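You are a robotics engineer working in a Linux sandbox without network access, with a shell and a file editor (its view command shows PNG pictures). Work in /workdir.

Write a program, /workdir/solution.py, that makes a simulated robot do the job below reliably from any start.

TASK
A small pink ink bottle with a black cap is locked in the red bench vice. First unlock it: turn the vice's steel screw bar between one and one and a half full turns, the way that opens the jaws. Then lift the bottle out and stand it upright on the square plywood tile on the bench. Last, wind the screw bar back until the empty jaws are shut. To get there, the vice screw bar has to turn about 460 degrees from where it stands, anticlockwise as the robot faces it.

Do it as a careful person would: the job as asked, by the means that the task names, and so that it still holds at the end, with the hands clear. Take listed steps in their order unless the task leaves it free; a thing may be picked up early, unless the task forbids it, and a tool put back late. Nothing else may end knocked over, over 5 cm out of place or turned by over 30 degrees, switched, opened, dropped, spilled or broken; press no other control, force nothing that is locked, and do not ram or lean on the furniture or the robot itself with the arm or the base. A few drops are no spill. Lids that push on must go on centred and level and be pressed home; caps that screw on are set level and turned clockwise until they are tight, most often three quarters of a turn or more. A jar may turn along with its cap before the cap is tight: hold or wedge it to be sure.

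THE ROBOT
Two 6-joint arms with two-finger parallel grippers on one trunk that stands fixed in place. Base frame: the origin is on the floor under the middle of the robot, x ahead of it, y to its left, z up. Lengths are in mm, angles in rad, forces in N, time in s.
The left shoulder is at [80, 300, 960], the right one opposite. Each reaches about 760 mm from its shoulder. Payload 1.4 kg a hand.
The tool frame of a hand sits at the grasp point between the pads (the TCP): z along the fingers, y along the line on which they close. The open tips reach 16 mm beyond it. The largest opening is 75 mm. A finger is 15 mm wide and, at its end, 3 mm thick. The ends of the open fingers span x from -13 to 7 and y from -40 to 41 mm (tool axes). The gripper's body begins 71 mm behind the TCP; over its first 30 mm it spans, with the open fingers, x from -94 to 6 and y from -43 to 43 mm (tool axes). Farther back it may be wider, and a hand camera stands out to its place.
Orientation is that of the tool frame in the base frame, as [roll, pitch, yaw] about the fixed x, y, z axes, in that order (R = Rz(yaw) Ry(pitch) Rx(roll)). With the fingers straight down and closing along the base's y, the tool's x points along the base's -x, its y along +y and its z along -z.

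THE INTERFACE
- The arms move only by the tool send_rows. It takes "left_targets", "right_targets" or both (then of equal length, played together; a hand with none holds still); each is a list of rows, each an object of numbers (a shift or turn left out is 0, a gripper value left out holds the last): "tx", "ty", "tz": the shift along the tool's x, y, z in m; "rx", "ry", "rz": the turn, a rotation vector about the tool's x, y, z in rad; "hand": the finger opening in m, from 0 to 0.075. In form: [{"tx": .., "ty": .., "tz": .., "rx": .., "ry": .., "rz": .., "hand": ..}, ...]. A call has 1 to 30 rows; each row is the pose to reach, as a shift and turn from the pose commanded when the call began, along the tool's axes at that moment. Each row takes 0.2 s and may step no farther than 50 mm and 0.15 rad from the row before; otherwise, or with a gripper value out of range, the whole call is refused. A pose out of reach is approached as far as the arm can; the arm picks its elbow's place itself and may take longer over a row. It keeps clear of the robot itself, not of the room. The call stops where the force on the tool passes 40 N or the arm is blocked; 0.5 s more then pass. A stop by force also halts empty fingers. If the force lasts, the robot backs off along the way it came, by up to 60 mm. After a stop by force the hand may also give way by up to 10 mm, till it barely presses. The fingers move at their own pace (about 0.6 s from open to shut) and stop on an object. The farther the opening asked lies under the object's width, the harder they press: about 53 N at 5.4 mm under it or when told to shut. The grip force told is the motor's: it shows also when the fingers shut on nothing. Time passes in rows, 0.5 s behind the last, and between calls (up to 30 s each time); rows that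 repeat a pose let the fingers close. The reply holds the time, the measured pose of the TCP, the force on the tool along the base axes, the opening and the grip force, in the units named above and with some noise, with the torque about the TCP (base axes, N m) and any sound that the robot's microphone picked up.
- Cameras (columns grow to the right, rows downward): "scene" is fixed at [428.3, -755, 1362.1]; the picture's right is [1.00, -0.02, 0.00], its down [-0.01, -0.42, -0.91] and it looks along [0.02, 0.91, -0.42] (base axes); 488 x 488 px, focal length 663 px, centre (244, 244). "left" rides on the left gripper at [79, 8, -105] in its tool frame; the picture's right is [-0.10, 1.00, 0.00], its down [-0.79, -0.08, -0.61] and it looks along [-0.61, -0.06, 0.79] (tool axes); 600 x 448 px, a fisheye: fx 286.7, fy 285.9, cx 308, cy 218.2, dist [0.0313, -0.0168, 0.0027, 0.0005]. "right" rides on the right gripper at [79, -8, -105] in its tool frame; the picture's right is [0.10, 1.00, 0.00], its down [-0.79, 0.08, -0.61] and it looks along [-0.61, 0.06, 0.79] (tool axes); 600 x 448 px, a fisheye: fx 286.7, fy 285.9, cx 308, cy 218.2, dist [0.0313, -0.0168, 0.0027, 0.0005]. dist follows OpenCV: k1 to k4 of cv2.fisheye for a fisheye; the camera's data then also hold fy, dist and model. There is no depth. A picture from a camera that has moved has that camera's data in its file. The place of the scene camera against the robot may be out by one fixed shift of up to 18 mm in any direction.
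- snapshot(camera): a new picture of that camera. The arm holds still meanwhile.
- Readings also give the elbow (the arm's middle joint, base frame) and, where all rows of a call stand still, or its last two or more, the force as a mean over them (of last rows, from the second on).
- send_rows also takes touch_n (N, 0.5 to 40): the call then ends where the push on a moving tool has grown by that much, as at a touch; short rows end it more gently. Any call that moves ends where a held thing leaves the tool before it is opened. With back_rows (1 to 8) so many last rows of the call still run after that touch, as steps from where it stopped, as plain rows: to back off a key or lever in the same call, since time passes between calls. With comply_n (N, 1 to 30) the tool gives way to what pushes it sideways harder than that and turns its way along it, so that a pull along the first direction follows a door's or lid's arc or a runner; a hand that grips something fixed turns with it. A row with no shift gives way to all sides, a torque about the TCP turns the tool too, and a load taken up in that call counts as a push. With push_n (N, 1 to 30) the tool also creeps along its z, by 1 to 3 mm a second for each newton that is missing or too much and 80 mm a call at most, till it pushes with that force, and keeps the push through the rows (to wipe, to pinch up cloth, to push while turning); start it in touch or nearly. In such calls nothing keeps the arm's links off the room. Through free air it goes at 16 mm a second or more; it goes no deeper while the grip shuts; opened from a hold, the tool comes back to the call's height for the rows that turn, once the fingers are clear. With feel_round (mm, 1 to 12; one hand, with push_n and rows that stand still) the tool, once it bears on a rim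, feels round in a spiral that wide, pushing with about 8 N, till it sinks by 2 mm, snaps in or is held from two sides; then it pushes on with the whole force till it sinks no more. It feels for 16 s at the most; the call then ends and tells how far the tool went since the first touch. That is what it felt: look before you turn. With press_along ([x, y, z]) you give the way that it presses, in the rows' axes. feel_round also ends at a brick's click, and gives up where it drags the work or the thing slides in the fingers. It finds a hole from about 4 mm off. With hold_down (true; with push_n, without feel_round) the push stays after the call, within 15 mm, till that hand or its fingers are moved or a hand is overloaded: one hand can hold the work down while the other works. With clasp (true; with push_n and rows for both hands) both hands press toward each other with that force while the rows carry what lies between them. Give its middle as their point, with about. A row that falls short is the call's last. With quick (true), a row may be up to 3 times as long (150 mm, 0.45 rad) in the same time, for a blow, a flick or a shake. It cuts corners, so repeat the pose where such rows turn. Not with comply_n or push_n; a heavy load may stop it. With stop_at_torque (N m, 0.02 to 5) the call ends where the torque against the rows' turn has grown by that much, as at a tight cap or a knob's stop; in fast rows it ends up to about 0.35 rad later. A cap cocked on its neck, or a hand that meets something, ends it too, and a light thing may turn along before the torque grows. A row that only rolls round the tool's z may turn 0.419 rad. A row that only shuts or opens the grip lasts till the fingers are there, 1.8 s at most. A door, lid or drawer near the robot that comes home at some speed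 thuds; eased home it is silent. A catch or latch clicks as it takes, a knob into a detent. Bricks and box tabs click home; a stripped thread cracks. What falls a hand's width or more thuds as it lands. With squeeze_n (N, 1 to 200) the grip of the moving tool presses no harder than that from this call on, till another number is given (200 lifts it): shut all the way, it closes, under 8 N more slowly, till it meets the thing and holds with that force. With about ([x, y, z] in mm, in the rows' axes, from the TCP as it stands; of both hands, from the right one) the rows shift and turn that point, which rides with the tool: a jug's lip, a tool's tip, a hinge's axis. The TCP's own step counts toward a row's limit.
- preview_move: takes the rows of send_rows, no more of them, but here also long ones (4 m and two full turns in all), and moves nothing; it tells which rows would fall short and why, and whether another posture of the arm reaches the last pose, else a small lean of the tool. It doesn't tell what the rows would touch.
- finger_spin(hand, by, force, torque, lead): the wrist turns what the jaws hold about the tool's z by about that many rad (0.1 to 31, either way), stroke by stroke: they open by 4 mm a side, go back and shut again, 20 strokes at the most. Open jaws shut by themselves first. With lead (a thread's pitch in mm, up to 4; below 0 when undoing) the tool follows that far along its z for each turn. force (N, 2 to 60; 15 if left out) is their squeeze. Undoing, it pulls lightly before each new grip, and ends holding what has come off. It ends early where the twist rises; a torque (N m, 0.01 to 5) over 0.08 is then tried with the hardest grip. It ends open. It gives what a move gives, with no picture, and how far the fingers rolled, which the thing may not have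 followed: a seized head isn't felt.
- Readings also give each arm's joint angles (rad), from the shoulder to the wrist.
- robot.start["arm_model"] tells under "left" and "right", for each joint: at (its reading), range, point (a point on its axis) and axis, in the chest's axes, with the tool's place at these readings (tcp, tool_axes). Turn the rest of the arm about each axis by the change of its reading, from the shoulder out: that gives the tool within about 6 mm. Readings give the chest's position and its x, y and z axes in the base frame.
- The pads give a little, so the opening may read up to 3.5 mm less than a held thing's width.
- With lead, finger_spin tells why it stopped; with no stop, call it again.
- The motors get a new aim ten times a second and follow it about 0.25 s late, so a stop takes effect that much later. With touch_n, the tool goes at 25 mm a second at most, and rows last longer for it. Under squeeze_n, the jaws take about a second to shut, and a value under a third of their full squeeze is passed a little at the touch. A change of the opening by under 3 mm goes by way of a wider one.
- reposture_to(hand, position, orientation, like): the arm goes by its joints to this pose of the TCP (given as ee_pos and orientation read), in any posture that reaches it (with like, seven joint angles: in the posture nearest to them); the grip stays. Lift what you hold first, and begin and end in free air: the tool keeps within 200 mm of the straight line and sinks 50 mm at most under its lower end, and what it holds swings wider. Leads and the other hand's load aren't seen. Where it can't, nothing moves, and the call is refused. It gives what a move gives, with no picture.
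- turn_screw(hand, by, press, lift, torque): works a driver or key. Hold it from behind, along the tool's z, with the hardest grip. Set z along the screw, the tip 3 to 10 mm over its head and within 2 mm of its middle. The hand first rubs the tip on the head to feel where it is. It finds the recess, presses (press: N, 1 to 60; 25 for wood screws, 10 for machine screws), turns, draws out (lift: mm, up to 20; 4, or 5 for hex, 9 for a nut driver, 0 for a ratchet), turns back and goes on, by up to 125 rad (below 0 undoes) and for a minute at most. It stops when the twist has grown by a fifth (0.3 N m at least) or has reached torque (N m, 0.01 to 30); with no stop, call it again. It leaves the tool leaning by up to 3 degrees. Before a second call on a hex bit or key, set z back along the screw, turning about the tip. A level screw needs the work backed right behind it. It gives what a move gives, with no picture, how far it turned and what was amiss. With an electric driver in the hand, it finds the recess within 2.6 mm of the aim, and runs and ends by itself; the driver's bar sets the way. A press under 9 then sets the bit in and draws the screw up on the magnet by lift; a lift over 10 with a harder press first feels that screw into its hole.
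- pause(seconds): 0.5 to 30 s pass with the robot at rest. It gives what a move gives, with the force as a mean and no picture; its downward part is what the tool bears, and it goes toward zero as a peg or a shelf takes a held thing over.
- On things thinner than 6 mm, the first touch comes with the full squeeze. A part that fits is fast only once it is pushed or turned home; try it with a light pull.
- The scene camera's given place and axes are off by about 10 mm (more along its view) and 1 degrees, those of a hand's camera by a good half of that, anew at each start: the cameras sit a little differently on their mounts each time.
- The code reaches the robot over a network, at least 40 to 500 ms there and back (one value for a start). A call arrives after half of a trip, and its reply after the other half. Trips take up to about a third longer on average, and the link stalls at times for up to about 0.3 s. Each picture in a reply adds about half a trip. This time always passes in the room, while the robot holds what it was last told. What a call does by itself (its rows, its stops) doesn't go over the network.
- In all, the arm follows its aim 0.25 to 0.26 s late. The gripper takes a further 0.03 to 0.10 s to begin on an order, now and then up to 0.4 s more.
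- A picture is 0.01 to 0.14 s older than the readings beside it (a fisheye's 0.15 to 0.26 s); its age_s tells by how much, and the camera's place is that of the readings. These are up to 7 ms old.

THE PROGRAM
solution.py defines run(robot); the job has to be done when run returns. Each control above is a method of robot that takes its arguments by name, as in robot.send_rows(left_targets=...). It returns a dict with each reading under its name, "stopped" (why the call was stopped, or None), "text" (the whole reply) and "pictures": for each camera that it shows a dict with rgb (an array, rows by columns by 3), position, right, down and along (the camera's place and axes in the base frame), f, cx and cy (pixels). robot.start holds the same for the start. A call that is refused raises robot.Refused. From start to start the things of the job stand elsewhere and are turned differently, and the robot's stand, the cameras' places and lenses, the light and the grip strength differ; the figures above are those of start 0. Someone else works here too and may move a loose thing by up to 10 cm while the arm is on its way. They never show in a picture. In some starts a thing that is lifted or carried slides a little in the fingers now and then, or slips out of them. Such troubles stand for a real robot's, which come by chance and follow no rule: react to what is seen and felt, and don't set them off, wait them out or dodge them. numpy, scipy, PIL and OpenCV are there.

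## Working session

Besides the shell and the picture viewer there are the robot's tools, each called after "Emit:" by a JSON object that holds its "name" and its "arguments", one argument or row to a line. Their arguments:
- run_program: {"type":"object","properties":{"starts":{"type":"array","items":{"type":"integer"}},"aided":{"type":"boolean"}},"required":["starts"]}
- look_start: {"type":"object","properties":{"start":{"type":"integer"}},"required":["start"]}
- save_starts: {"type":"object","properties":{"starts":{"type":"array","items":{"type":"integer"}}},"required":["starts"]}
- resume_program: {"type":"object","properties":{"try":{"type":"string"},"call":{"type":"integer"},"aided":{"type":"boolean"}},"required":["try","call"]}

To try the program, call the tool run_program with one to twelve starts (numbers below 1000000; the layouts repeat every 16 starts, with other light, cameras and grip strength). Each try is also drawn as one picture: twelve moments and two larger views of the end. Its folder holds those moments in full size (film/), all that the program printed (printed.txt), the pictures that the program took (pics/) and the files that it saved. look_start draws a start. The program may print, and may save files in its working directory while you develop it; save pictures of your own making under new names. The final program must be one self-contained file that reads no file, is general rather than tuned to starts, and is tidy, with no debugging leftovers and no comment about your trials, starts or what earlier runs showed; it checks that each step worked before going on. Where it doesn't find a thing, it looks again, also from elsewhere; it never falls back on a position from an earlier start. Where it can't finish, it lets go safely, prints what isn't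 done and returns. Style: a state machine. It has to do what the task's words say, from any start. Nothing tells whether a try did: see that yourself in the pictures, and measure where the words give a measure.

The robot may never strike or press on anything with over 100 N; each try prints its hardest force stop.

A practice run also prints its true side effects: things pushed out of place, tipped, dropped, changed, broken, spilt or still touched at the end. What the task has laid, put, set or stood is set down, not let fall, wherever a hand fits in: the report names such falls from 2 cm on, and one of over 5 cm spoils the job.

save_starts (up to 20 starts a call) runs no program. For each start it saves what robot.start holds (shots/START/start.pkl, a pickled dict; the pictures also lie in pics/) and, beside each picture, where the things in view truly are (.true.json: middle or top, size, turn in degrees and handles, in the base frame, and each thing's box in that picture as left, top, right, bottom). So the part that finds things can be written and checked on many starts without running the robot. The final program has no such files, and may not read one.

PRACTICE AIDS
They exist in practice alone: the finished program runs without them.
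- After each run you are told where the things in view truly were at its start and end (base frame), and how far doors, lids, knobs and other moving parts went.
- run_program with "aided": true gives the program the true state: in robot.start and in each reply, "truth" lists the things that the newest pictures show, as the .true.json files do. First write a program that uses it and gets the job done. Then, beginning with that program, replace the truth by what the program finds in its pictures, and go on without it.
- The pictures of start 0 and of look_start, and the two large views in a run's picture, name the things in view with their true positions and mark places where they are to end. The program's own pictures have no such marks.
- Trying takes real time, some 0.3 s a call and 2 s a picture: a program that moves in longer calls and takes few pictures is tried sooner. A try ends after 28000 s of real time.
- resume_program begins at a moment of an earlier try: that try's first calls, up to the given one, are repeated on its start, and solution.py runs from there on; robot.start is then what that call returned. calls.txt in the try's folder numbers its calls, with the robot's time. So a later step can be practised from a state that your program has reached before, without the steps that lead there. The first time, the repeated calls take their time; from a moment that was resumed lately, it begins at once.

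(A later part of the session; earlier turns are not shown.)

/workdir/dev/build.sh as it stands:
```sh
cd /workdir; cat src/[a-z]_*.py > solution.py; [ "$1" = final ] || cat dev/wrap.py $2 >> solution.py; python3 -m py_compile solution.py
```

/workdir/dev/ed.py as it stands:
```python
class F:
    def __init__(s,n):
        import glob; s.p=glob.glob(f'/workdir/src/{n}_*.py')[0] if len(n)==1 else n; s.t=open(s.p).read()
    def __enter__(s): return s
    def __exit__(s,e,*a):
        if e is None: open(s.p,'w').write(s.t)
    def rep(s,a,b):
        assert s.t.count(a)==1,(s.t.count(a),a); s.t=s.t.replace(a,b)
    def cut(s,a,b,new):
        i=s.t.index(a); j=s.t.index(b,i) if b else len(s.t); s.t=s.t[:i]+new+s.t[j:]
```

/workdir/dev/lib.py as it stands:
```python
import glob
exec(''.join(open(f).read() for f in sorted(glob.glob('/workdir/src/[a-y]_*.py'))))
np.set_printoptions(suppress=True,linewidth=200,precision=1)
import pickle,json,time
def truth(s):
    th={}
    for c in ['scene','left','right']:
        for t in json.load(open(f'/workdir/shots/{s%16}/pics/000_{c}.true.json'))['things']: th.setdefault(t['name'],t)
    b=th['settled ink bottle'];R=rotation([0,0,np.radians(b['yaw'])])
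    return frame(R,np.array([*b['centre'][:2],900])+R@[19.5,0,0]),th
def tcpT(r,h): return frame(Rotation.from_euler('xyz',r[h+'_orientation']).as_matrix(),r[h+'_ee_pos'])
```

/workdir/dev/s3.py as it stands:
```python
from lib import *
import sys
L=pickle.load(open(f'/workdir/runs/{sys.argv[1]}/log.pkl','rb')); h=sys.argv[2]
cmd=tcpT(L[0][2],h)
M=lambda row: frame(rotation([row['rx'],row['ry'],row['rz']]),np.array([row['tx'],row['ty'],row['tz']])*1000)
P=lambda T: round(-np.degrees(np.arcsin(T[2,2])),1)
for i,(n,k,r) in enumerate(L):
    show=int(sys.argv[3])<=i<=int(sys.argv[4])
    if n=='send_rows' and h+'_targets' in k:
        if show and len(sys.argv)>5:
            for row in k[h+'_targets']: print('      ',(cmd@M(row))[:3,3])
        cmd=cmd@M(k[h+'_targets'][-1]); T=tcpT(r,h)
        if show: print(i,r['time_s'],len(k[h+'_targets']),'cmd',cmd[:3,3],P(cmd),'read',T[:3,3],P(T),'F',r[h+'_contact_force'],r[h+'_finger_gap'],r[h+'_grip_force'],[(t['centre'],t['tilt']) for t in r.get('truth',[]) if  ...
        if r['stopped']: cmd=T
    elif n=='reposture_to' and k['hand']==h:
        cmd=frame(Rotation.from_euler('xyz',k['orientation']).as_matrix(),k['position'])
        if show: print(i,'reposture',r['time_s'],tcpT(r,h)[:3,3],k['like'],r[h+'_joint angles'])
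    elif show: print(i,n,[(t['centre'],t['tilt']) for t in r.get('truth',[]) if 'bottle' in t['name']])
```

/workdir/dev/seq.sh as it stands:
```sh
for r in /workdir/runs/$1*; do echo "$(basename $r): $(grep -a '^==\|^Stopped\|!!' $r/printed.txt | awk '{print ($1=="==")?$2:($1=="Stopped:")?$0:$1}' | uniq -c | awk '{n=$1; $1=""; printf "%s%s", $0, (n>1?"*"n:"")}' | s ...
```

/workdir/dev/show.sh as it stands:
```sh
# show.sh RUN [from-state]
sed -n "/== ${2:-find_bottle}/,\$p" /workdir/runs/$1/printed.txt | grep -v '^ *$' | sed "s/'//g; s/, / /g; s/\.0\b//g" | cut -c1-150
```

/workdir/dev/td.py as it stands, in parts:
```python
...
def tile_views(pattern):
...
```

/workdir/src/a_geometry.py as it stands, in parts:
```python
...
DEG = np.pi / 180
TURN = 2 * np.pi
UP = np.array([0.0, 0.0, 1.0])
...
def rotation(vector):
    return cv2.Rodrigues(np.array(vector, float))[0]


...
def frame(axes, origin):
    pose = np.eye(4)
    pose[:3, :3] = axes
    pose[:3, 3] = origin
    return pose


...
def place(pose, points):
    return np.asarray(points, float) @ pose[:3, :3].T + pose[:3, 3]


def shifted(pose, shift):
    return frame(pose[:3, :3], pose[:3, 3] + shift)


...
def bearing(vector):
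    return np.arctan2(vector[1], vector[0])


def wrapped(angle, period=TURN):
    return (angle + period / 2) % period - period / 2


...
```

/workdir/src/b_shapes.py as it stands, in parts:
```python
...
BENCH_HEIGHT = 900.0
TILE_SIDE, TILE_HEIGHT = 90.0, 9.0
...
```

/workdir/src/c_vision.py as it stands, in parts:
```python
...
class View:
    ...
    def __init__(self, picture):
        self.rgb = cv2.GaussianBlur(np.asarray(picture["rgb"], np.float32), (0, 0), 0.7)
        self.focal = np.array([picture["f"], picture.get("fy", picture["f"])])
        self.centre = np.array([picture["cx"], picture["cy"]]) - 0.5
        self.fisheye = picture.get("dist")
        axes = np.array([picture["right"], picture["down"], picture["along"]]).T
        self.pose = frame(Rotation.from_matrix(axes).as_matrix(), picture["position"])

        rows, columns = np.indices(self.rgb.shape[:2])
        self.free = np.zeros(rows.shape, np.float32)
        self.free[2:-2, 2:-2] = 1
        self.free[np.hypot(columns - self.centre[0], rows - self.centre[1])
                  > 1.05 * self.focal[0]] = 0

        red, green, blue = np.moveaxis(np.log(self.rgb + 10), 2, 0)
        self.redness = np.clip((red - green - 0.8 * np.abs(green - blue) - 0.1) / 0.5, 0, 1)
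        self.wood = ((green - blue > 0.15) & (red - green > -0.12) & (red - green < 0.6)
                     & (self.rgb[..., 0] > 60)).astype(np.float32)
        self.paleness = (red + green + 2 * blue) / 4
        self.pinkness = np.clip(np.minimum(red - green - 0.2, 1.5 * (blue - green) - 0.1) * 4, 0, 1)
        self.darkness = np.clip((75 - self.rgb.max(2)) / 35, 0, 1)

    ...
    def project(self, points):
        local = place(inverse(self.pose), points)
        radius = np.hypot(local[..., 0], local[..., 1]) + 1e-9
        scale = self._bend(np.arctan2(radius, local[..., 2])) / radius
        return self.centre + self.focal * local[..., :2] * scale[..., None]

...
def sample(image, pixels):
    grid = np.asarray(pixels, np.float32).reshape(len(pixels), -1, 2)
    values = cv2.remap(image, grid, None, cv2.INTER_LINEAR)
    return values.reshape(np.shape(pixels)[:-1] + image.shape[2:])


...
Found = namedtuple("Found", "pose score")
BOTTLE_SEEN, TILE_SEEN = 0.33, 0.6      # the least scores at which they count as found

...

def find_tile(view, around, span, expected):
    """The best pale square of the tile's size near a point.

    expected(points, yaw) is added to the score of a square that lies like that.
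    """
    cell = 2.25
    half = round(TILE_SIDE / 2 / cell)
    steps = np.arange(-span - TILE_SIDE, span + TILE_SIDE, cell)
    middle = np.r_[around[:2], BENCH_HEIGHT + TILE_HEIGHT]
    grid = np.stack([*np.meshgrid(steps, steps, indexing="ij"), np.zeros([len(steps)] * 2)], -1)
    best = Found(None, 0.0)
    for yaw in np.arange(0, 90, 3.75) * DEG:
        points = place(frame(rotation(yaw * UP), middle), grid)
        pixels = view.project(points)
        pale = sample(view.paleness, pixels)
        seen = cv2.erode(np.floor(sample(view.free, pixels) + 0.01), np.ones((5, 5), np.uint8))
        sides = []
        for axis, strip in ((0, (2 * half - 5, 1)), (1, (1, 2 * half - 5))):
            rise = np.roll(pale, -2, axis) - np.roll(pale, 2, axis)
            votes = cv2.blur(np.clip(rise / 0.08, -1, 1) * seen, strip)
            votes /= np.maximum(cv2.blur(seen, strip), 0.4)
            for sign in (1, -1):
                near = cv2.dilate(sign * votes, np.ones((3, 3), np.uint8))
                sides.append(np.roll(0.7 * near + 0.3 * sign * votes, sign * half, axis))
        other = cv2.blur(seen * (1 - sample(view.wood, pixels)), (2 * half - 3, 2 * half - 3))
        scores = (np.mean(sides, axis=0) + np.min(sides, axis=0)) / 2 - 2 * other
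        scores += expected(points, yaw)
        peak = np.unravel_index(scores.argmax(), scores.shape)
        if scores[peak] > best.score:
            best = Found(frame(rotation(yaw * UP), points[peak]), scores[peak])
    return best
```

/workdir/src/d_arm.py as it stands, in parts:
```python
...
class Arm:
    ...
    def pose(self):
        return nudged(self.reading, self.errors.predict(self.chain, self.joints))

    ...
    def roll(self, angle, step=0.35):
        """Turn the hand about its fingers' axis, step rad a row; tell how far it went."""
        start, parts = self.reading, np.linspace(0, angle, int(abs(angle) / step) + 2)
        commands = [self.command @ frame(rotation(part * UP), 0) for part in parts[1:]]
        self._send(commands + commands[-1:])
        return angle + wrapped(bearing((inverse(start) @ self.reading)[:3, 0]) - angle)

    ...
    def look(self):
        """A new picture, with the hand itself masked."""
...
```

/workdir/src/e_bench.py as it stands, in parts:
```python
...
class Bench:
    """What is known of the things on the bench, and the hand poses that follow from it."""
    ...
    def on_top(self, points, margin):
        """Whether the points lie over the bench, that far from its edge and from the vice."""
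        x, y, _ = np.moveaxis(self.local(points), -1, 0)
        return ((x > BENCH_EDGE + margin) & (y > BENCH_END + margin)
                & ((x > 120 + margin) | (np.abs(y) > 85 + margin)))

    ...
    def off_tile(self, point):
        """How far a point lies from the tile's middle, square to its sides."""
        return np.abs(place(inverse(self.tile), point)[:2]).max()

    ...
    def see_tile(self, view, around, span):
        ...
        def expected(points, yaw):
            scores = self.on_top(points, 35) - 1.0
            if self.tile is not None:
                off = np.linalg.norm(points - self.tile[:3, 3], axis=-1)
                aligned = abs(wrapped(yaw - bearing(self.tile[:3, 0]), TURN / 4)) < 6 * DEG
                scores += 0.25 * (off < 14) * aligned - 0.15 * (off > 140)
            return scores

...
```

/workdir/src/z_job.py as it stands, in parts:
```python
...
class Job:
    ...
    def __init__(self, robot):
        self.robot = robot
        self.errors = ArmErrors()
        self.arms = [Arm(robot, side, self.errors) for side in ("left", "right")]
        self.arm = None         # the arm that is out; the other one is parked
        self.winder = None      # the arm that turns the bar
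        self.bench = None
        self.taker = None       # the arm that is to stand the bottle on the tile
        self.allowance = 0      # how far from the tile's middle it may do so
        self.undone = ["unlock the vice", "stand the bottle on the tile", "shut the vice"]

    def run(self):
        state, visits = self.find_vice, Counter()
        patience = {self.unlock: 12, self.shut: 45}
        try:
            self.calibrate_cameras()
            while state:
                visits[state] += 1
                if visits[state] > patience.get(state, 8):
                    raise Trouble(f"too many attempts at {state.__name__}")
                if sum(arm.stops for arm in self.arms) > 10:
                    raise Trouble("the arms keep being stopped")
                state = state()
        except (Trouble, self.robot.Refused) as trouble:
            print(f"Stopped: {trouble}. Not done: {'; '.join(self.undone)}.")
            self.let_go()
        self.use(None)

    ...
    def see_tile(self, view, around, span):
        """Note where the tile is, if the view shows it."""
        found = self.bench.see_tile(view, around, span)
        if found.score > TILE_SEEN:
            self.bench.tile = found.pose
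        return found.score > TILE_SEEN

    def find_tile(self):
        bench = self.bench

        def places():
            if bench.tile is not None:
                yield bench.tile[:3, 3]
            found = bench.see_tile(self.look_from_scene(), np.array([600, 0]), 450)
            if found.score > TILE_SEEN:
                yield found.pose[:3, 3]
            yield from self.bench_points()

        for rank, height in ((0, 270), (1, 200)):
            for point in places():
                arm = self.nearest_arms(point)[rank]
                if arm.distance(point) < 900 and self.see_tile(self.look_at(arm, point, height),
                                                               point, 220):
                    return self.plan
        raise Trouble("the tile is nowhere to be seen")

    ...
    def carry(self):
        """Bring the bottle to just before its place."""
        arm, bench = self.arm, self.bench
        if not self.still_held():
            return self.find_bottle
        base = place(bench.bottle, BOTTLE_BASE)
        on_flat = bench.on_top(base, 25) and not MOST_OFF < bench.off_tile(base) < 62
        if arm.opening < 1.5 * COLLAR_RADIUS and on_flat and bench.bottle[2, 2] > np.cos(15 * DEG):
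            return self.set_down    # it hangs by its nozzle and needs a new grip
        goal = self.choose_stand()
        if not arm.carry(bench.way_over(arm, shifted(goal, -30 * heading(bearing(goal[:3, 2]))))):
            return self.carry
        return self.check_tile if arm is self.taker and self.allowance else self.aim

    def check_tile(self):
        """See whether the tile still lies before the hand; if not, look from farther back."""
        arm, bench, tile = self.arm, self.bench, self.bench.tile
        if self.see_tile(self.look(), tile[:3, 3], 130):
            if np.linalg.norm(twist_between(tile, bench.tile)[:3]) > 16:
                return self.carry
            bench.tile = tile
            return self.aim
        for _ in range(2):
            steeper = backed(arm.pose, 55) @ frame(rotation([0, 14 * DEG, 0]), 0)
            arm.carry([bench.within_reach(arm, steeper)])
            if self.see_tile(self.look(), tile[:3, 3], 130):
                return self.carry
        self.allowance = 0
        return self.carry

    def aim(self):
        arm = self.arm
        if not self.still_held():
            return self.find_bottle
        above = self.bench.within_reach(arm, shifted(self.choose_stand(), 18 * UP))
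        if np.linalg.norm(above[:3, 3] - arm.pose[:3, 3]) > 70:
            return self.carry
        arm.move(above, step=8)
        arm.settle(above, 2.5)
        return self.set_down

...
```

View /workdir/dev/z.png

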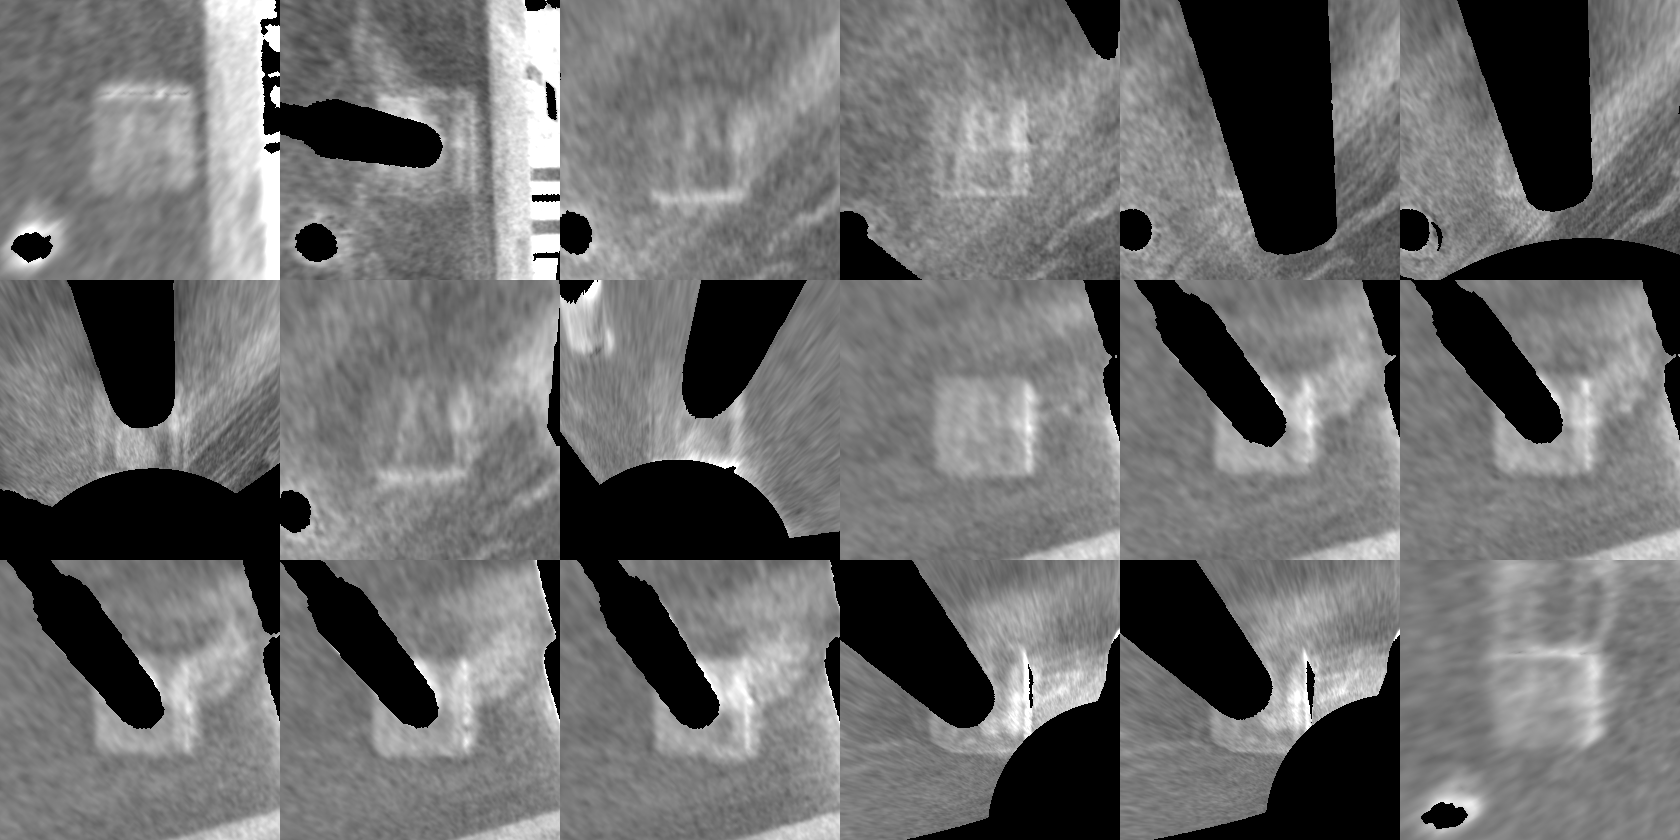

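```bash
cd /workdir/dev; export OMP_NUM_THREADS=1; cat > td3.py <<'E'
from td import *
import sys
rows=[]
for n,(v,t) in enumerate(tile_views(sys.argv[1])):
    if n%int(sys.argv[2]): continue
    b=Bench(t['vice']); c=t['true'][:3,3]
    d=lambda p: np.linalg.norm(p-c,axis=-1)
    a=find_tile(v,c,30,lambda p,y:b.on_top(p,35)-1.0-5*(d(p)>25))
    f=find_tile(v,c,150,lambda p,y:b.on_top(p,35)-1.0-5*(d(p)<40))
    low=v.pose[2,3]<1060
    e=(np.linalg.norm(a.pose[:3,3]-c),wrapped(bearing(a.pose[:3,0])-bearing(t['true'][:3,0]),TURN/4)/DEG) if a.pose is not None else (99,99)
    rows.append((t['name'],'scene' if t['cam']=='scene' else 'low' if low else 'high',a.score,f.score,*e))
for k in ('high','low','scene'):
    R=[r for r in rows if r[1]==k]; A=np.array([r[2:] for r in R]); 
    if not R: continue
    np.set_printoptions(precision=2)
    print(k,len(R),'true',np.percentile(A[:,0],[0,10,50]),'false',np.percentile(A[:,1],[50,90,100]),'err',np.percentile(A[:,2],[50,90,100]),'yaw',np.percentile(abs(A[:,3]),[50,90,100]))
    for r in sorted(R,key=lambda r:r[2]-r[3])[:5]: print('   ',r[0],np.array(r[2:]))
E
python3 td3.py '012*' 1; cat > e3.py <<'E'
from ed import F
with F('c') as f:
    f.rep('''        self.pinkness =''','''        self.rosiness = 0.55 * red + 0.5 * blue - green
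        self.pinkness =''')
    f.cut('def find_tile(',None,'''def find_tile(view, around, span, expected):
    """The best square of the tile's size near a point: pale-edged, and rosier than the bench.

    expected(points, yaw) is added to the score of a square that lies like that.
    """
    def mean(values, weights, box):
        share = cv2.blur(weights, box)
        return cv2.blur(values * weights, box) / (share + 1e-4), share

    cell = 2.25
    half = round(TILE_SIDE / 2 / cell)
    steps = np.arange(-span - TILE_SIDE, span + TILE_SIDE, cell)
    middle = np.r_[around[:2], BENCH_HEIGHT + TILE_HEIGHT]
    grid = np.stack([*np.meshgrid(steps, steps, indexing="ij"), np.zeros([len(steps)] * 2)], -1)
    best = Found(None, 0.0)
    for yaw in np.arange(0, 90, 3.75) * DEG:
        points = place(frame(rotation(yaw * UP), middle), grid)
        pixels = view.project(points)
        pale, rosy, wood = (sample(each, pixels) for each in (view.paleness, view.rosiness, view.wood))
        seen = cv2.erode(np.floor(sample(view.free, pixels) + 0.01), np.ones((5, 5), np.uint8))
        votes, shares = [], []
        for axis, order in ((0, 1), (1, -1)):
            rise = np.clip((np.roll(pale, -2, axis) - np.roll(pale, 2, axis)) / 0.08, -1, 1)
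            edge, _ = mean(rise, seen, (2 * half - 5, 1)[::order])
            hue, share = mean(rosy, seen * wood, (2 * half - 7, 7)[::order])
            for sign in (1, -1):
                near = cv2.dilate(sign * edge, np.ones((3, 3), np.uint8))
                sharp = np.roll(0.7 * near + 0.3 * sign * edge, sign * half, axis)
                inner, outer = (np.roll([hue, share], sign * (half + out), axis + 1) for out in (-6, 8))
                step = (inner[0] - outer[0]) / 0.025
                votes.append(0.45 * sharp + 0.55 * np.clip(np.minimum(step, 4 - step), -1, 1))
                shares.append(np.minimum(2 * np.minimum(inner[1], outer[1]), 1))
        votes, shares = np.array(votes), np.array(shares)
        scores = (0.7 * (votes * shares).sum(0) / np.maximum(shares.sum(0), 3)
                  + 0.3 * (votes + 1 - shares).min(0) * shares.max(0))
        scores += expected(points, yaw) - 2 * cv2.blur(seen * (1 - wood), (2 * half - 3,) * 2)
        scores[np.linalg.norm(grid, axis=2) > span + 20] = 0
        peak = np.unravel_index(scores.argmax(), scores.shape)
        if scores[peak] > best.score:
            best = Found(frame(rotation(yaw * UP), points[peak]), scores[peak])
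    return best


''')
E
python3 e3.py; python3 td3.py '012*' 1
```

```text
high 61 true [0.19 0.38 0.6 ] false [0.43 0.5  0.7 ] err [ 5.46  9.78 18.81] yaw [ 2.91 19.59 19.59]
    012s1:85l [  0.2    0.54  18.81 -14.27]
    012s1:182l [  0.19   0.5   18.03 -10.52]
    012s1:231l [  0.21   0.5   18.81 -14.27]
    012s1:133l [  0.22   0.51  16.77 -14.27]
    012s0:118r [ 0.48  0.7   6.05 -8.95]
low 18 true [0.23 0.24 0.58] false [0.35 0.42 0.43] err [ 9.03 19.65 23.55] yaw [ 4.59 18.02 41.98]
    012s1:83l [ 0.23  0.43 10.2  41.98]
    012s1:180l [  0.25   0.42  20.69 -18.02]
    012s1:131l [ 0.25  0.41 10.53 -6.77]
    012s1:229l [  0.23   0.38  19.21 -18.02]
    012s1:129l [ 0.25  0.35 23.55  8.23]
scene 7 true [0.   0.14 0.81] false [0.41 0.5  0.52] err [ 9.15 46.29 99.  ] yaw [ 1.84 42.35 99.  ]
    012s13:46s [ 0.    0.47 99.   99.  ]
    012s1:49s [0.23 0.48 9.15 0.73]
    012s2:375s [0.65 0.41 6.18 4.59]
    012s0:46s [ 0.81  0.52 11.15 -1.45]
    012s2:48s [ 0.84  0.38 11.15 -2.91]
high 61 true [0.31 0.89 0.95] false [0.4  0.57 0.6 ] err [ 6.45 10.2  17.65] yaw [1.33 3.02 5.08]
    012s1:182l [ 0.31  0.33 16.16 -3.02]
    012s1:85l [ 0.36  0.37 16.16 -3.02]
    012s1:231l [ 0.5   0.43 17.56  0.73]
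    012s1:133l [ 0.52  0.42 17.65 -3.02]
    012s2:371r [ 0.89  0.59 10.2   0.84]
low 18 true [0.46 0.48 0.8 ] false [0.41 0.75 0.78] err [11.33 19.46 23.55] yaw [3.02 4.77 8.23]
    012s1:178l [ 0.73  0.76  8.28 -3.02]
    012s1:227l [ 0.75  0.78 23.55  4.48]
    012s1:81l [ 0.71  0.74 10.61 -3.02]
    012s1:129l [ 0.77  0.75 23.55  8.23]
    012s1:180l [ 0.46  0.36 15.46 -3.02]
scene 7 true [0.   0.38 0.94] false [0.44 0.48 0.53] err [ 8.39 46.29 99.  ] yaw [ 1.45 41.35 99.  ]
    012s13:46s [ 0.    0.22 99.   99.  ]
    012s1:49s [0.64 0.46 6.05 0.73]
    012s2:375s [0.98 0.53 8.39 0.84]
    012s0:46s [ 0.9   0.44 10.92 -1.45]
    012s2:48s [ 0.94  0.44 11.15 -2.91]
```

```bash
cd /workdir/dev; export OMP_NUM_THREADS=1; grep -a '!!' ../runs/012_start2/printed.txt; python3 s3.py 012_start2 right 17 24; sh show.sh 012_start0 pick | grep -v 'fit_vice\|settle\|grasp\|stand\|find_tile' | sed '/== shut/,$d' | grep -A3 '== carry\|== set_down\|== aim'; cat > e4.py <<'E'
from ed import F
with F('c') as f:
    f.rep("0.33, 0.6      #","0.33, 0.65     #")
with F('e') as f:
    f.rep("0.25 * (off < 14) * aligned - 0.15 * (off > 140)","0.12 * (off < 20) * aligned - 0.1 * (off > 140)")
with F('z') as f:
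    f.cut("    def check_tile(","    def aim(",'''    def check_tile(self):
        """See whether the tile still lies before the hand; if it is gone, put the bottle aside."""
        bench, tile = self.bench, self.bench.tile
        if self.see_tile(self.look(), tile[:3, 3], 130):
            if bench.off_tile(tile[:3, 3]) > 22:
                return self.carry
            bench.tile = tile   # a view from above is truer than this flat one
        elif not self.lost_tile:
            self.lost_tile, self.allowance = True, 0
            return self.carry
        return self.aim

''')
    f.rep("shifted(goal, -30 * heading","shifted(goal, -50 * heading")
    f.rep("arm.pose[:3, 3]) > 70:","arm.pose[:3, 3]) > 85:")
    f.rep('''        self.undone = ["unlock''','''        self.lost_tile = False
        self.undone = ["unlock''')
    f.rep("{self.unlock: 12, self.shut: 45}","{self.unlock: 12, self.carry: 20, self.shut: 45}")
E
python3 e4.py
```

```text
  !![21] {'right hand out of reach, approached as far as the arm can': "row 1 (row 1: the arm can't take that pose from this posture; short by 0.0 mm and 0.052 rad)"}
  !![38] {'right hand out of reach, approached as far as the arm can': "row 1 (row 1: the arm can't take that pose from this posture; short by 0.0 mm and 0.052 rad)"}
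17 snapshot [([603.0, -300.0, 1010.0], 0)]
18 26.4 4 cmd [ 497.8 -303.6  954.8] 2.7 read [ 496.3 -304.2  953.8] 3.1 F [-1.5, -0.9, 1.8] 54.9 0.0 [([603.0, -300.0, 1010.0], 0)]
19 28.1 4 cmd [ 497.8 -303.6  954.8] 2.7 read [ 496.5 -304.2  953.8] 2.7 F [-1.6, -1.6, 0.4] 30.0 60.3 [([603.0, -300.0, 1010.0], 0)]
20 30.9 11 cmd [ 497.8 -303.6  954.8] 2.7 read [ 494.5 -298.8  948.9] 3.2 F [-5.0, 3.4, -3.1] 30.3 60.6 [([600.0, -300.0, 1010.0], 0)]
21 32.5 4 cmd [ 497.8 -303.6  954.8] 2.7 read [ 494.3 -298.2  949. ] 3.1 F [-0.2, 0.2, -0.6] 55.1 0.0 [([600.0, -300.0, 1010.0], 0)]
22 reposture 33.4 [ 494.3 -297.9  948.9] [0.168, 0.382, 0.0, 2.679, -1.436, 1.735, -1.478] [0.168, 0.384, 0.0, 2.679, -1.436, 1.735, -1.478]
23 34.7 3 cmd [ 467.4 -301.5  950.6] 4.9 read [ 468.7 -302.2  950.6] 4.8 F [1.8, -1.0, -3.1] 55.1 0.0 [([600.0, -300.0, 1010.0], 0)]
24 37.4 10 cmd [ 467.4 -301.5  950.6] 4.9 read [ 468.7 -301.5  951.7] 5.0 F [0.7, -0.1, 4.2] 55.1 0.0 [([600.0, -300.0, 1010.0], 0)]
== carry t 109.9 cpu 12 (turned 459) right
  [66r] (bottle [553 -287 1010] 0) (d tile [609 163 904] 0)
      still_held 75 None
== find_bottle t 112.4 cpu 12 (turned 459) right
--
== carry t 149.9 cpu 16 (turned 459) right
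  [89r] (bottle [552 -288 1086] 1) (d tile [609 163 904] 0)
      still_held 19.6 ([4.7 0.3 2.2] pitch 24 roll 0)
== check_tile t 168.6 cpu 17 (turned 459) right
--
== aim t 168.6 cpu 17 (turned 459) right
  [103r] (bottle [581 139 977] 2) (d tile [609 163 904] 0)
      still_held 19.6 ([4.9 0.2 1.8] pitch 24 roll 0)
== set_down t 175.8 cpu 18 (turned 459) right
      sink True ([628 166.6 988.8] yaw 39 pitch 19.7) base [631.8 170.1 915.8]
  [113r] (bottle [607 164 957] 3) (d tile [609 163 904] 0)
      still_held 19.6 ([4.9 0.2 1.8] pitch 24 roll 0)
--
== carry t 222.9 cpu 22 (turned 459) left
  [136l] (bottle [601 167 958] 1) (d tile [609 163 904] 0)
      still_held 9.2 ([23 -0.4 11.6] pitch 25 roll 2)
== set_down t 222.9 cpu 22 (turned 459) left
      sink True ([623.6 169.3 1008.9] yaw -13 pitch 18.6) base [633.5 164.3 915.8]
  [142l] (bottle [610 167 957] 3) (d tile [609 163 904] 0)
      still_held 8.8 ([29 0.2 13.4] pitch 21 roll -1)
```

```bash
cd /workdir; grep -n "lost_tile\|TILE_SEEN =" src/*.py; sh dev/build.sh && echo built
```

```text
src/c_vision.py:80:BOTTLE_SEEN, TILE_SEEN = 0.33, 0.65     # the least scores at which they count as found
src/z_job.py:21:        self.lost_tile = False
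src/z_job.py:386:        elif not self.lost_tile:
src/z_job.py:387:            self.lost_tile, self.allowance = True, 0
built
```

Emit:
{"name": "run_program", "arguments": {
  "starts": [1,2,3,4,6,7,9,10,11,14,15,28],
  "aided": true
}}

```text
start 1: the program ran to its end; ended at 519 s after 263 calls; force stops 0; side effects: none; picture: runs/013_start1/film.png
truly, at the start (base frame, mm): vice screw bar middle [574.0, 8.0, 946.0], turned to 2340.0 degrees (shut 0.0, open 200.0); settled ink bottle middle [638.0, 73.0, 1010.0], turned 45.0 degrees; plywood tile middle [619.0, 448.0, 904.0], turned -180.0 degrees; new ball bearing middle [531.0, 573.0, 906.0], turned -45.0 degrees; vice jaw middle [627.0, 61.0, 970.0], slid to 39.0 (shut 0.0, open 80.0)
truly, at the end (base frame, mm): vice screw bar middle [602.0, 36.0, 946.0], turned to -0.0 degrees (shut 0.0, open 200.0); settled ink bottle middle [614.0, 448.0, 956.0], turned 81.0 degrees; plywood tile middle [619.0, 448.0, 904.0], turned -180.0 degrees; new ball bearing middle [531.0, 573.0, 906.0], turned -45.0 degrees
truly, parts that move: vice screw bar turns from 0 (shut) to 200 (open) degrees: 2340 at the start, -0 to 2802 on the way, -0 at the end; vice jaw slides from 0 (shut) to 80 (open) mm: 39 at the start, -0 to 46.7 on the way, 0 at the end

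start 2: the program ran to its end; ended at 415 s after 249 calls; force stops 0; side effects: none; picture: runs/013_start2/film.png
truly, at the start (base frame, mm): vice screw bar middle [512.0, -300.0, 946.0], turned to 2340.0 degrees (shut 0.0, open 200.0); settled ink bottle middle [603.0, -300.0, 1010.0], turned 0.0 degrees; plywood tile middle [732.0, -83.0, 904.0], turned 164.0 degrees; damp filament spool middle [140.0, -856.0, 932.0], turned -180.0 degrees; new filament spool middle [440.0, -826.0, 932.0], turned -180.0 degrees; new ball bearing middle [766.0, 239.0, 906.0], turned -90.0 degrees
truly, at the end (base frame, mm): vice screw bar middle [551.0, -300.0, 946.0], turned to -0.0 degrees (shut 0.0, open 200.0); settled ink bottle middle [729.0, -83.0, 956.0], turned 19.0 degrees; plywood tile middle [732.0, -83.0, 904.0], turned 164.0 degrees; vice jaw middle [626.0, -300.0, 970.0], slid to -0.0 (shut 0.0, open 80.0)
truly, parts that move: vice screw bar turns from 0 (shut) to 200 (open) degrees: 2340 at the start, -0 to 2796.6 on the way, -0 at the end; vice jaw slides from 0 (shut) to 80 (open) mm: 39 at the start, 0 to 46.6 on the way, -0 at the end

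start 3: the program ran to its end; ended at 405 s after 257 calls; force stops 0; side effects: none; picture: runs/013_start3/film.png
truly, at the start (base frame, mm): vice screw bar middle [512.0, -300.0, 946.0], turned to 2340.0 degrees (shut 0.0, open 200.0); settled ink bottle middle [603.0, -300.0, 1010.0], turned 0.0 degrees; plywood tile middle [657.0, 8.0, 904.0], turned -179.0 degrees; damp filament spool middle [140.0, -856.0, 932.0], turned -180.0 degrees; new filament spool middle [440.0, -826.0, 932.0], turned -180.0 degrees; new ball bearing middle [766.0, 202.0, 906.0], turned -90.0 degrees
truly, at the end (base frame, mm): vice screw bar middle [551.0, -300.0, 946.0], turned to -0.0 degrees (shut 0.0, open 200.0); settled ink bottle middle [662.0, 10.0, 956.0], turned 28.0 degrees; plywood tile middle [657.0, 8.0, 904.0], turned -179.0 degrees; vice jaw middle [626.0, -300.0, 970.0], slid to -0.0 (shut 0.0, open 80.0)
truly, parts that move: vice screw bar turns from 0 (shut) to 200 (open) degrees: 2340 at the start, -0 to 2799.6 on the way, -0 at the end; vice jaw slides from 0 (shut) to 80 (open) mm: 39 at the start, 0 to 46.7 on the way, -0 at the end

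start 4: the program ran to its end; ended at 390 s after 263 calls; force stops 0; side effects: none; picture: runs/013_start4/film.png
truly, at the start (base frame, mm): vice screw bar middle [574.0, 79.0, 946.0], turned to 2340.0 degrees (shut 0.0, open 200.0); settled ink bottle middle [638.0, 143.0, 1010.0], turned 45.0 degrees; plywood tile middle [491.0, 364.0, 904.0], turned 143.0 degrees; new ball bearing middle [408.0, 521.0, 906.0], turned -45.0 degrees; vice jaw middle [627.0, 132.0, 970.0], slid to 39.0 (shut 0.0, open 80.0); damp filament spool middle [704.0, -577.0, 932.0], turned -135.0 degrees
truly, at the end (base frame, mm): vice screw bar middle [602.0, 107.0, 946.0], turned to -0.0 degrees (shut 0.0, open 200.0); settled ink bottle middle [495.0, 365.0, 956.0], turned 69.0 degrees; plywood tile middle [492.0, 364.0, 904.0], turned 143.0 degrees; new ball bearing middle [408.0, 521.0, 906.0], turned -45.0 degrees; vice jaw middle [654.0, 160.0, 970.0], slid to 0.0 (shut 0.0, open 80.0); damp filament spool middle [704.0, -577.0, 932.0], turned -135.0 degrees
truly, parts that move: vice screw bar turns from 0 (shut) to 200 (open) degrees: 2340 at the start, -0 to 2801.4 on the way, -0 at the end; vice jaw slides from 0 (shut) to 80 (open) mm: 39 at the start, 0 to 46.7 on the way, 0 at the end

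start 6: the program ran to its end; ended at 477 s after 264 calls; force stops 0; side effects: none; picture: runs/013_start6/film.png
truly, at the start (base frame, mm): vice screw bar middle [574.0, -62.0, 946.0], turned to 2340.0 degrees (shut 0.0, open 200.0); settled ink bottle middle [638.0, 2.0, 1010.0], turned 45.0 degrees; plywood tile middle [670.0, 242.0, 904.0], turned -153.0 degrees; new ball bearing middle [486.0, 385.0, 906.0], turned -45.0 degrees; vice jaw middle [627.0, -9.0, 970.0], slid to 39.0 (shut 0.0, open 80.0)
truly, at the end (base frame, mm): vice screw bar middle [602.0, -35.0, 946.0], turned to -0.0 degrees (shut 0.0, open 200.0); settled ink bottle middle [670.0, 241.0, 956.0], turned 68.0 degrees; plywood tile middle [670.0, 242.0, 904.0], turned -153.0 degrees; new ball bearing middle [486.0, 385.0, 906.0], turned -45.0 degrees
truly, parts that move: vice screw bar turns from 0 (shut) to 200 (open) degrees: 2340 at the start, -0 to 2803.6 on the way, -0 at the end; vice jaw slides from 0 (shut) to 80 (open) mm: 39 at the start, -0 to 46.7 on the way, 0 at the end

start 7: the program ran to its end; ended at 509 s after 309 calls; force stops 0; side effects: none; picture: runs/013_start7/film.png
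truly, at the start (base frame, mm): vice screw bar middle [609.0, 114.0, 946.0], turned to 2340.0 degrees (shut 0.0, open 200.0); settled ink bottle middle [674.0, 179.0, 1010.0], turned 45.0 degrees; plywood tile middle [494.0, 456.0, 904.0], turned -146.0 degrees; new ball bearing middle [455.0, 569.0, 906.0], turned -45.0 degrees; vice jaw middle [662.0, 167.0, 970.0], slid to 39.0 (shut 0.0, open 80.0); damp filament spool middle [740.0, -542.0, 932.0], turned -135.0 degrees
truly, at the end (base frame, mm): vice screw bar middle [637.0, 142.0, 946.0], turned to -0.0 degrees (shut 0.0, open 200.0); settled ink bottle middle [497.0, 459.0, 956.0], turned 71.0 degrees; plywood tile middle [494.0, 456.0, 904.0], turned -146.0 degrees; new ball bearing middle [455.0, 569.0, 906.0], turned -45.0 degrees; vice jaw middle [690.0, 195.0, 970.0], slid to 0.0 (shut 0.0, open 80.0); damp filament spool middle [740.0, -542.0, 932.0], turned -135.0 degrees; resin beaker middle [379.0, -832.0, 970.0], turned -135.0 degrees
truly, parts that move: vice screw bar turns from 0 (shut) to 200 (open) degrees: 2340 at the start, -0 to 2801 on the way, -0 at the end; vice jaw slides from 0 (shut) to 80 (open) mm: 39 at the start, 0 to 46.7 on the way, 0 at the end

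start 9: the program ran to its end; ended at 437 s after 254 calls; force stops 0; side effects: none; picture: runs/013_start9/film.png
truly, at the start (base frame, mm): vice screw bar middle [462.0, -300.0, 946.0], turned to 2340.0 degrees (shut 0.0, open 200.0); settled ink bottle middle [553.0, -300.0, 1010.0], turned 0.0 degrees; plywood tile middle [706.0, -117.0, 904.0], turned -31.0 degrees; vice jaw middle [537.0, -300.0, 970.0], slid to 39.0 (shut 0.0, open 80.0); new ball bearing middle [716.0, 182.0, 906.0], turned -90.0 degrees
truly, at the end (base frame, mm): vice screw bar middle [501.0, -300.0, 946.0], turned to -0.0 degrees (shut 0.0, open 200.0); settled ink bottle middle [707.0, -119.0, 956.0], turned 16.0 degrees; plywood tile middle [706.0, -117.0, 904.0], turned -31.0 degrees; vice jaw middle [576.0, -300.0, 970.0], slid to -0.0 (shut 0.0, open 80.0)
truly, parts that move: vice screw bar turns from 0 (shut) to 200 (open) degrees: 2340 at the start, -0 to 2794.3 on the way, -0 at the end; vice jaw slides from 0 (shut) to 80 (open) mm: 39 at the start, 0 to 46.6 on the way, -0 at the end

start 10: the program ran to its end; ended at 408 s after 266 calls; force stops 0; side effects: none; picture: runs/013_start10/film.png
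truly, at the start (base frame, mm): vice screw bar middle [562.0, -350.0, 946.0], turned to 2340.0 degrees (shut 0.0, open 200.0); settled ink bottle middle [653.0, -350.0, 1010.0], turned 0.0 degrees; plywood tile middle [699.0, 25.0, 904.0], turned -86.0 degrees; damp filament spool middle [190.0, -906.0, 932.0], turned -180.0 degrees; new filament spool middle [490.0, -876.0, 932.0], turned -180.0 degrees; new ball bearing middle [816.0, 259.0, 906.0], turned -90.0 degrees
truly, at the end (base frame, mm): vice screw bar middle [601.0, -350.0, 946.0], turned to -0.0 degrees (shut 0.0, open 200.0); settled ink bottle middle [694.0, 22.0, 956.0], turned 28.0 degrees; plywood tile middle [699.0, 25.0, 904.0], turned -86.0 degrees; vice jaw middle [676.0, -350.0, 970.0], slid to 0.0 (shut 0.0, open 80.0)
truly, parts that move: vice screw bar turns from 0 (shut) to 200 (open) degrees: 2340 at the start, -0 to 2799.3 on the way, -0 at the end; vice jaw slides from 0 (shut) to 80 (open) mm: 39 at the start, 0 to 46.7 on the way, 0 at the end

start 11: the program ran to its end; ended at 540 s after 302 calls; force stops 0; side effects: none; picture: runs/013_start11/film.png
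truly, at the start (base frame, mm): vice screw bar middle [562.0, -150.0, 946.0], turned to 2340.0 degrees (shut 0.0, open 200.0); settled ink bottle middle [653.0, -150.0, 1010.0], turned 0.0 degrees; plywood tile middle [695.0, 258.0, 904.0], turned 40.0 degrees; vice jaw middle [637.0, -150.0, 970.0], slid to 39.0 (shut 0.0, open 80.0); new filament spool middle [490.0, -676.0, 932.0], turned -180.0 degrees; new ball bearing middle [816.0, 340.0, 906.0], turned -90.0 degrees
truly, at the end (base frame, mm): vice screw bar middle [601.0, -150.0, 946.0], turned to -0.0 degrees (shut 0.0, open 200.0); settled ink bottle middle [692.0, 263.0, 956.0], turned 35.0 degrees; plywood tile middle [695.0, 258.0, 904.0], turned 40.0 degrees; new filament spool middle [490.0, -676.0, 932.0], turned -180.0 degrees; damp filament spool middle [190.0, -706.0, 932.0], turned -180.0 degrees; vice jaw middle [676.0, -150.0, 970.0], slid to -0.0 (shut 0.0, open 80.0)
truly, parts that move: vice screw bar turns from 0 (shut) to 200 (open) degrees: 2340 at the start, -0 to 2797.7 on the way, -0 at the end; vice jaw slides from 0 (shut) to 80 (open) mm: 39 at the start, 0 to 46.6 on the way, -0 at the end

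start 14: the program ran to its end; ended at 550 s after 296 calls; force stops 0; side effects: none; picture: runs/013_start14/film.png
truly, at the start (base frame, mm): vice screw bar middle [462.0, -300.0, 946.0], turned to 2340.0 degrees (shut 0.0, open 200.0); settled ink bottle middle [553.0, -300.0, 1010.0], turned 0.0 degrees; plywood tile middle [641.0, -68.0, 904.0], turned -58.0 degrees; vice jaw middle [537.0, -300.0, 970.0], slid to 39.0 (shut 0.0, open 80.0); new ball bearing middle [716.0, 54.0, 906.0], turned -90.0 degrees
truly, at the end (base frame, mm): vice screw bar middle [501.0, -300.0, 946.0], turned to -0.0 degrees (shut 0.0, open 200.0); settled ink bottle middle [638.0, -67.0, 956.0], turned 20.0 degrees; plywood tile middle [641.0, -68.0, 904.0], turned -59.0 degrees; vice jaw middle [576.0, -300.0, 970.0], slid to -0.0 (shut 0.0, open 80.0)
truly, parts that move: vice screw bar turns from 0 (shut) to 200 (open) degrees: 2340 at the start, -0 to 2799.5 on the way, -0 at the end; vice jaw slides from 0 (shut) to 80 (open) mm: 39 at the start, 0 to 46.7 on the way, -0 at the end

start 15: the program ran to its end; ended at 448 s after 263 calls; force stops 0; side effects: none; picture: runs/013_start15/film.png
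truly, at the start (base frame, mm): vice screw bar middle [503.0, 8.0, 946.0], turned to 2340.0 degrees (shut 0.0, open 200.0); settled ink bottle middle [568.0, 73.0, 1010.0], turned 45.0 degrees; plywood tile middle [547.0, 359.0, 904.0], turned 41.0 degrees; new ball bearing middle [320.0, 551.0, 906.0], turned -45.0 degrees; vice jaw middle [556.0, 61.0, 970.0], slid to 39.0 (shut 0.0, open 80.0); damp filament spool middle [634.0, -648.0, 932.0], turned -135.0 degrees; new filament spool middle [824.0, -414.0, 932.0], turned -135.0 degrees
truly, at the end (base frame, mm): vice screw bar middle [531.0, 36.0, 946.0], turned to -0.0 degrees (shut 0.0, open 200.0); settled ink bottle middle [544.0, 358.0, 956.0], turned 76.0 degrees; plywood tile middle [547.0, 359.0, 904.0], turned 41.0 degrees; new ball bearing middle [320.0, 551.0, 906.0], turned -45.0 degrees; vice jaw middle [584.0, 89.0, 970.0], slid to 0.0 (shut 0.0, open 80.0); damp filament spool middle [634.0, -648.0, 932.0], turned -135.0 degrees
truly, parts that move: vice screw bar turns from 0 (shut) to 200 (open) degrees: 2340 at the start, -0 to 2796.7 on the way, -0 at the end; vice jaw slides from 0 (shut) to 80 (open) mm: 39 at the start, -0 to 46.6 on the way, 0 at the end

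start 28: the program ran to its end; ended at 415 s after 259 calls; force stops 0; side effects: none; picture: runs/013_start28/film.png
truly, at the start (base frame, mm): vice screw bar middle [462.0, -300.0, 946.0], turned to 2340.0 degrees (shut 0.0, open 200.0); settled ink bottle middle [553.0, -300.0, 1010.0], turned 0.0 degrees; plywood tile middle [683.0, 147.0, 904.0], turned 16.0 degrees; vice jaw middle [537.0, -300.0, 970.0], slid to 39.0 (shut 0.0, open 80.0); new ball bearing middle [716.0, 320.0, 906.0], turned -90.0 degrees
truly, at the end (base frame, mm): vice screw bar middle [501.0, -300.0, 946.0], turned to -0.0 degrees (shut 0.0, open 200.0); settled ink bottle middle [675.0, 139.0, 956.0], turned 35.0 degrees; plywood tile middle [683.0, 147.0, 904.0], turned 16.0 degrees; vice jaw middle [576.0, -300.0, 970.0], slid to -0.0 (shut 0.0, open 80.0); new ball bearing middle [716.0, 320.0, 906.0], turned -90.0 degrees
truly, parts that move: vice screw bar turns from 0 (shut) to 200 (open) degrees: 2340 at the start, -0 to 2797.7 on the way, -0 at the end; vice jaw slides from 0 (shut) to 80 (open) mm: 39 at the start, 0 to 46.6 on the way, -0 at the end
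```

```bash
cd /workdir/dev; export OMP_NUM_THREADS=1; sh seq.sh 013 | cut -c1-420; python3 td3.py '013*' 1; grep -ah ' route' ../runs/013*/printed.txt | awk '{print $3}' | sort -n | uniq -c | head; cd ..; sh dev/build.sh final
```

```text
013_start1:  unlock*3 c_unlocked f_bottle f_tile plan pick carry c_tile aim set_down c_placed shut*16 c_shut c_placed
013_start10:  unlock*3 c_unlocked f_bottle f_tile plan pick carry c_tile aim set_down c_placed shut*16 c_shut c_placed
013_start11:  unlock*3 c_unlocked f_bottle f_tile plan pick carry !![71] carry aim set_down c_placed plan pick carry c_tile aim set_down c_placed shut*16 c_shut c_placed
013_start14:  unlock*3 c_unlocked f_bottle f_tile plan pick carry c_tile carry aim set_down c_placed plan pick carry c_tile aim set_down c_placed shut*3 !![157] shut !![166] shut*2 !![184] shut*5 !![226] shut*2 !![246] shut*3 c_shut c_placed
013_start15:  unlock*3 c_unlocked f_bottle f_tile plan pick carry c_tile aim set_down c_placed shut*16 c_shut c_placed
013_start2:  unlock*2 !![29] unlock c_unlocked f_bottle f_tile plan pick carry c_tile aim set_down c_placed shut*16 c_shut c_placed
013_start28:  unlock*3 c_unlocked f_bottle f_tile plan pick carry c_tile aim set_down c_placed shut*4 !![128] shut*12 c_shut c_placed
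013_start3:  unlock*2 !![29] unlock c_unlocked f_bottle f_tile plan pick carry c_tile aim set_down c_placed shut*16 c_shut c_placed
013_start4:  unlock*3 c_unlocked f_bottle f_tile plan pick carry c_tile aim set_down c_placed shut*16 !![238] c_shut c_placed
013_start6:  unlock*3 c_unlocked f_bottle f_tile plan pick carry c_tile aim set_down c_placed shut*16 c_shut c_placed
013_start7:  unlock*3 c_unlocked f_bottle f_tile plan pick carry c_tile carry aim set_down c_placed plan pick carry c_tile aim set_down c_placed shut*16 c_shut c_placed
013_start9:  unlock*3 c_unlocked f_bottle f_tile plan pick carry c_tile aim set_down c_placed shut*16 c_shut c_placed
high 54 true [0.87 0.92 0.97] false [0.37 0.46 0.61] err [ 4.8   8.39 10.2 ] yaw [1.32 4.04 6.99]
    013s28:92r [0.96 0.61 3.82 1.75]
    013s2:248r [ 0.94  0.58 10.2   0.79]
    013s28:258r [0.96 0.59 1.68 1.75]
    013s2:87r [0.94 0.56 7.08 0.79]
    013s11:301r [0.99 0.58 1.06 3.61]
low 14 true [0.43 0.57 0.84] false [0.41 0.54 0.61] err [ 8.92 11.56 19.86] yaw [ 3.24  8.76 10.9 ]
    013s14:75r [0.43 0.33 8.78 0.55]
    013s1:77l [0.73 0.61 4.04 0.73]
    013s7:77l [ 0.51  0.37 19.86  3.24]
    013s6:76l [ 0.74  0.41  9.86 -2.41]
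    013s3:78r [  0.77   0.42   9.06 -10.9 ]
scene 12 true [0.28 0.65 0.95] false [0.37 0.45 0.54] err [ 7.47 13.13 16.05] yaw [ 3.13  4.99 28.33]
    013s7:49s [ 0.28  0.2  16.05  3.24]
    013s1:49s [ 0.64  0.46  9.6  -3.02]
    013s4:49s [ 0.74  0.43  8.49 28.33]
    013s9:46s [ 1.    0.54  4.04 -2.56]
    013s11:48s [0.8  0.33 4.8  3.61]
      1 17
```

Emit:
{"name": "run_program", "arguments": {
  "starts": [32,33]
}}

```text
start 32: the program ran to its end; ended at 437 s after 261 calls; force stops 0; side effects: none; picture: runs/014_start32/film.png
truly, at the start (base frame, mm): vice screw bar middle [462.0, -300.0, 946.0], turned to 2340.0 degrees (shut 0.0, open 200.0); settled ink bottle middle [553.0, -300.0, 1010.0], turned 0.0 degrees; plywood tile middle [609.0, 163.0, 904.0], turned 88.0 degrees; vice jaw middle [537.0, -300.0, 970.0], slid to 39.0 (shut 0.0, open 80.0); new ball bearing middle [716.0, 259.0, 906.0], turned -90.0 degrees
truly, at the end (base frame, mm): vice screw bar middle [501.0, -300.0, 946.0], turned to -0.0 degrees (shut 0.0, open 200.0); settled ink bottle middle [612.0, 168.0, 956.0], turned 42.0 degrees; plywood tile middle [611.0, 165.0, 904.0], turned 88.0 degrees; vice jaw middle [576.0, -300.0, 970.0], slid to -0.0 (shut 0.0, open 80.0); new ball bearing middle [716.0, 259.0, 906.0], turned -90.0 degrees
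truly, parts that move: vice screw bar turns from 0 (shut) to 200 (open) degrees: 2340 at the start, -0 to 2798 on the way, -0 at the end; vice jaw slides from 0 (shut) to 80 (open) mm: 39 at the start, -0 to 46.6 on the way, -0 at the end

start 33: the program ran to its end; ended at 418 s after 267 calls; force stops 0; side effects: none; picture: runs/014_start33/film.png
truly, at the start (base frame, mm): vice screw bar middle [574.0, 8.0, 946.0], turned to 2340.0 degrees (shut 0.0, open 200.0); settled ink bottle middle [638.0, 73.0, 1010.0], turned 45.0 degrees; plywood tile middle [619.0, 448.0, 904.0], turned -180.0 degrees; new ball bearing middle [531.0, 573.0, 906.0], turned -45.0 degrees; vice jaw middle [627.0, 61.0, 970.0], slid to 39.0 (shut 0.0, open 80.0)
truly, at the end (base frame, mm): vice screw bar middle [602.0, 36.0, 946.0], turned to -0.0 degrees (shut 0.0, open 200.0); settled ink bottle middle [611.0, 444.0, 956.0], turned 81.0 degrees; plywood tile middle [619.0, 448.0, 904.0], turned -180.0 degrees; new ball bearing middle [531.0, 573.0, 906.0], turned -45.0 degrees
truly, parts that move: vice screw bar turns from 0 (shut) to 200 (open) degrees: 2340 at the start, -0 to 2803.1 on the way, -0 at the end; vice jaw slides from 0 (shut) to 80 (open) mm: 39 at the start, -0 to 46.7 on the way, 0 at the end
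```

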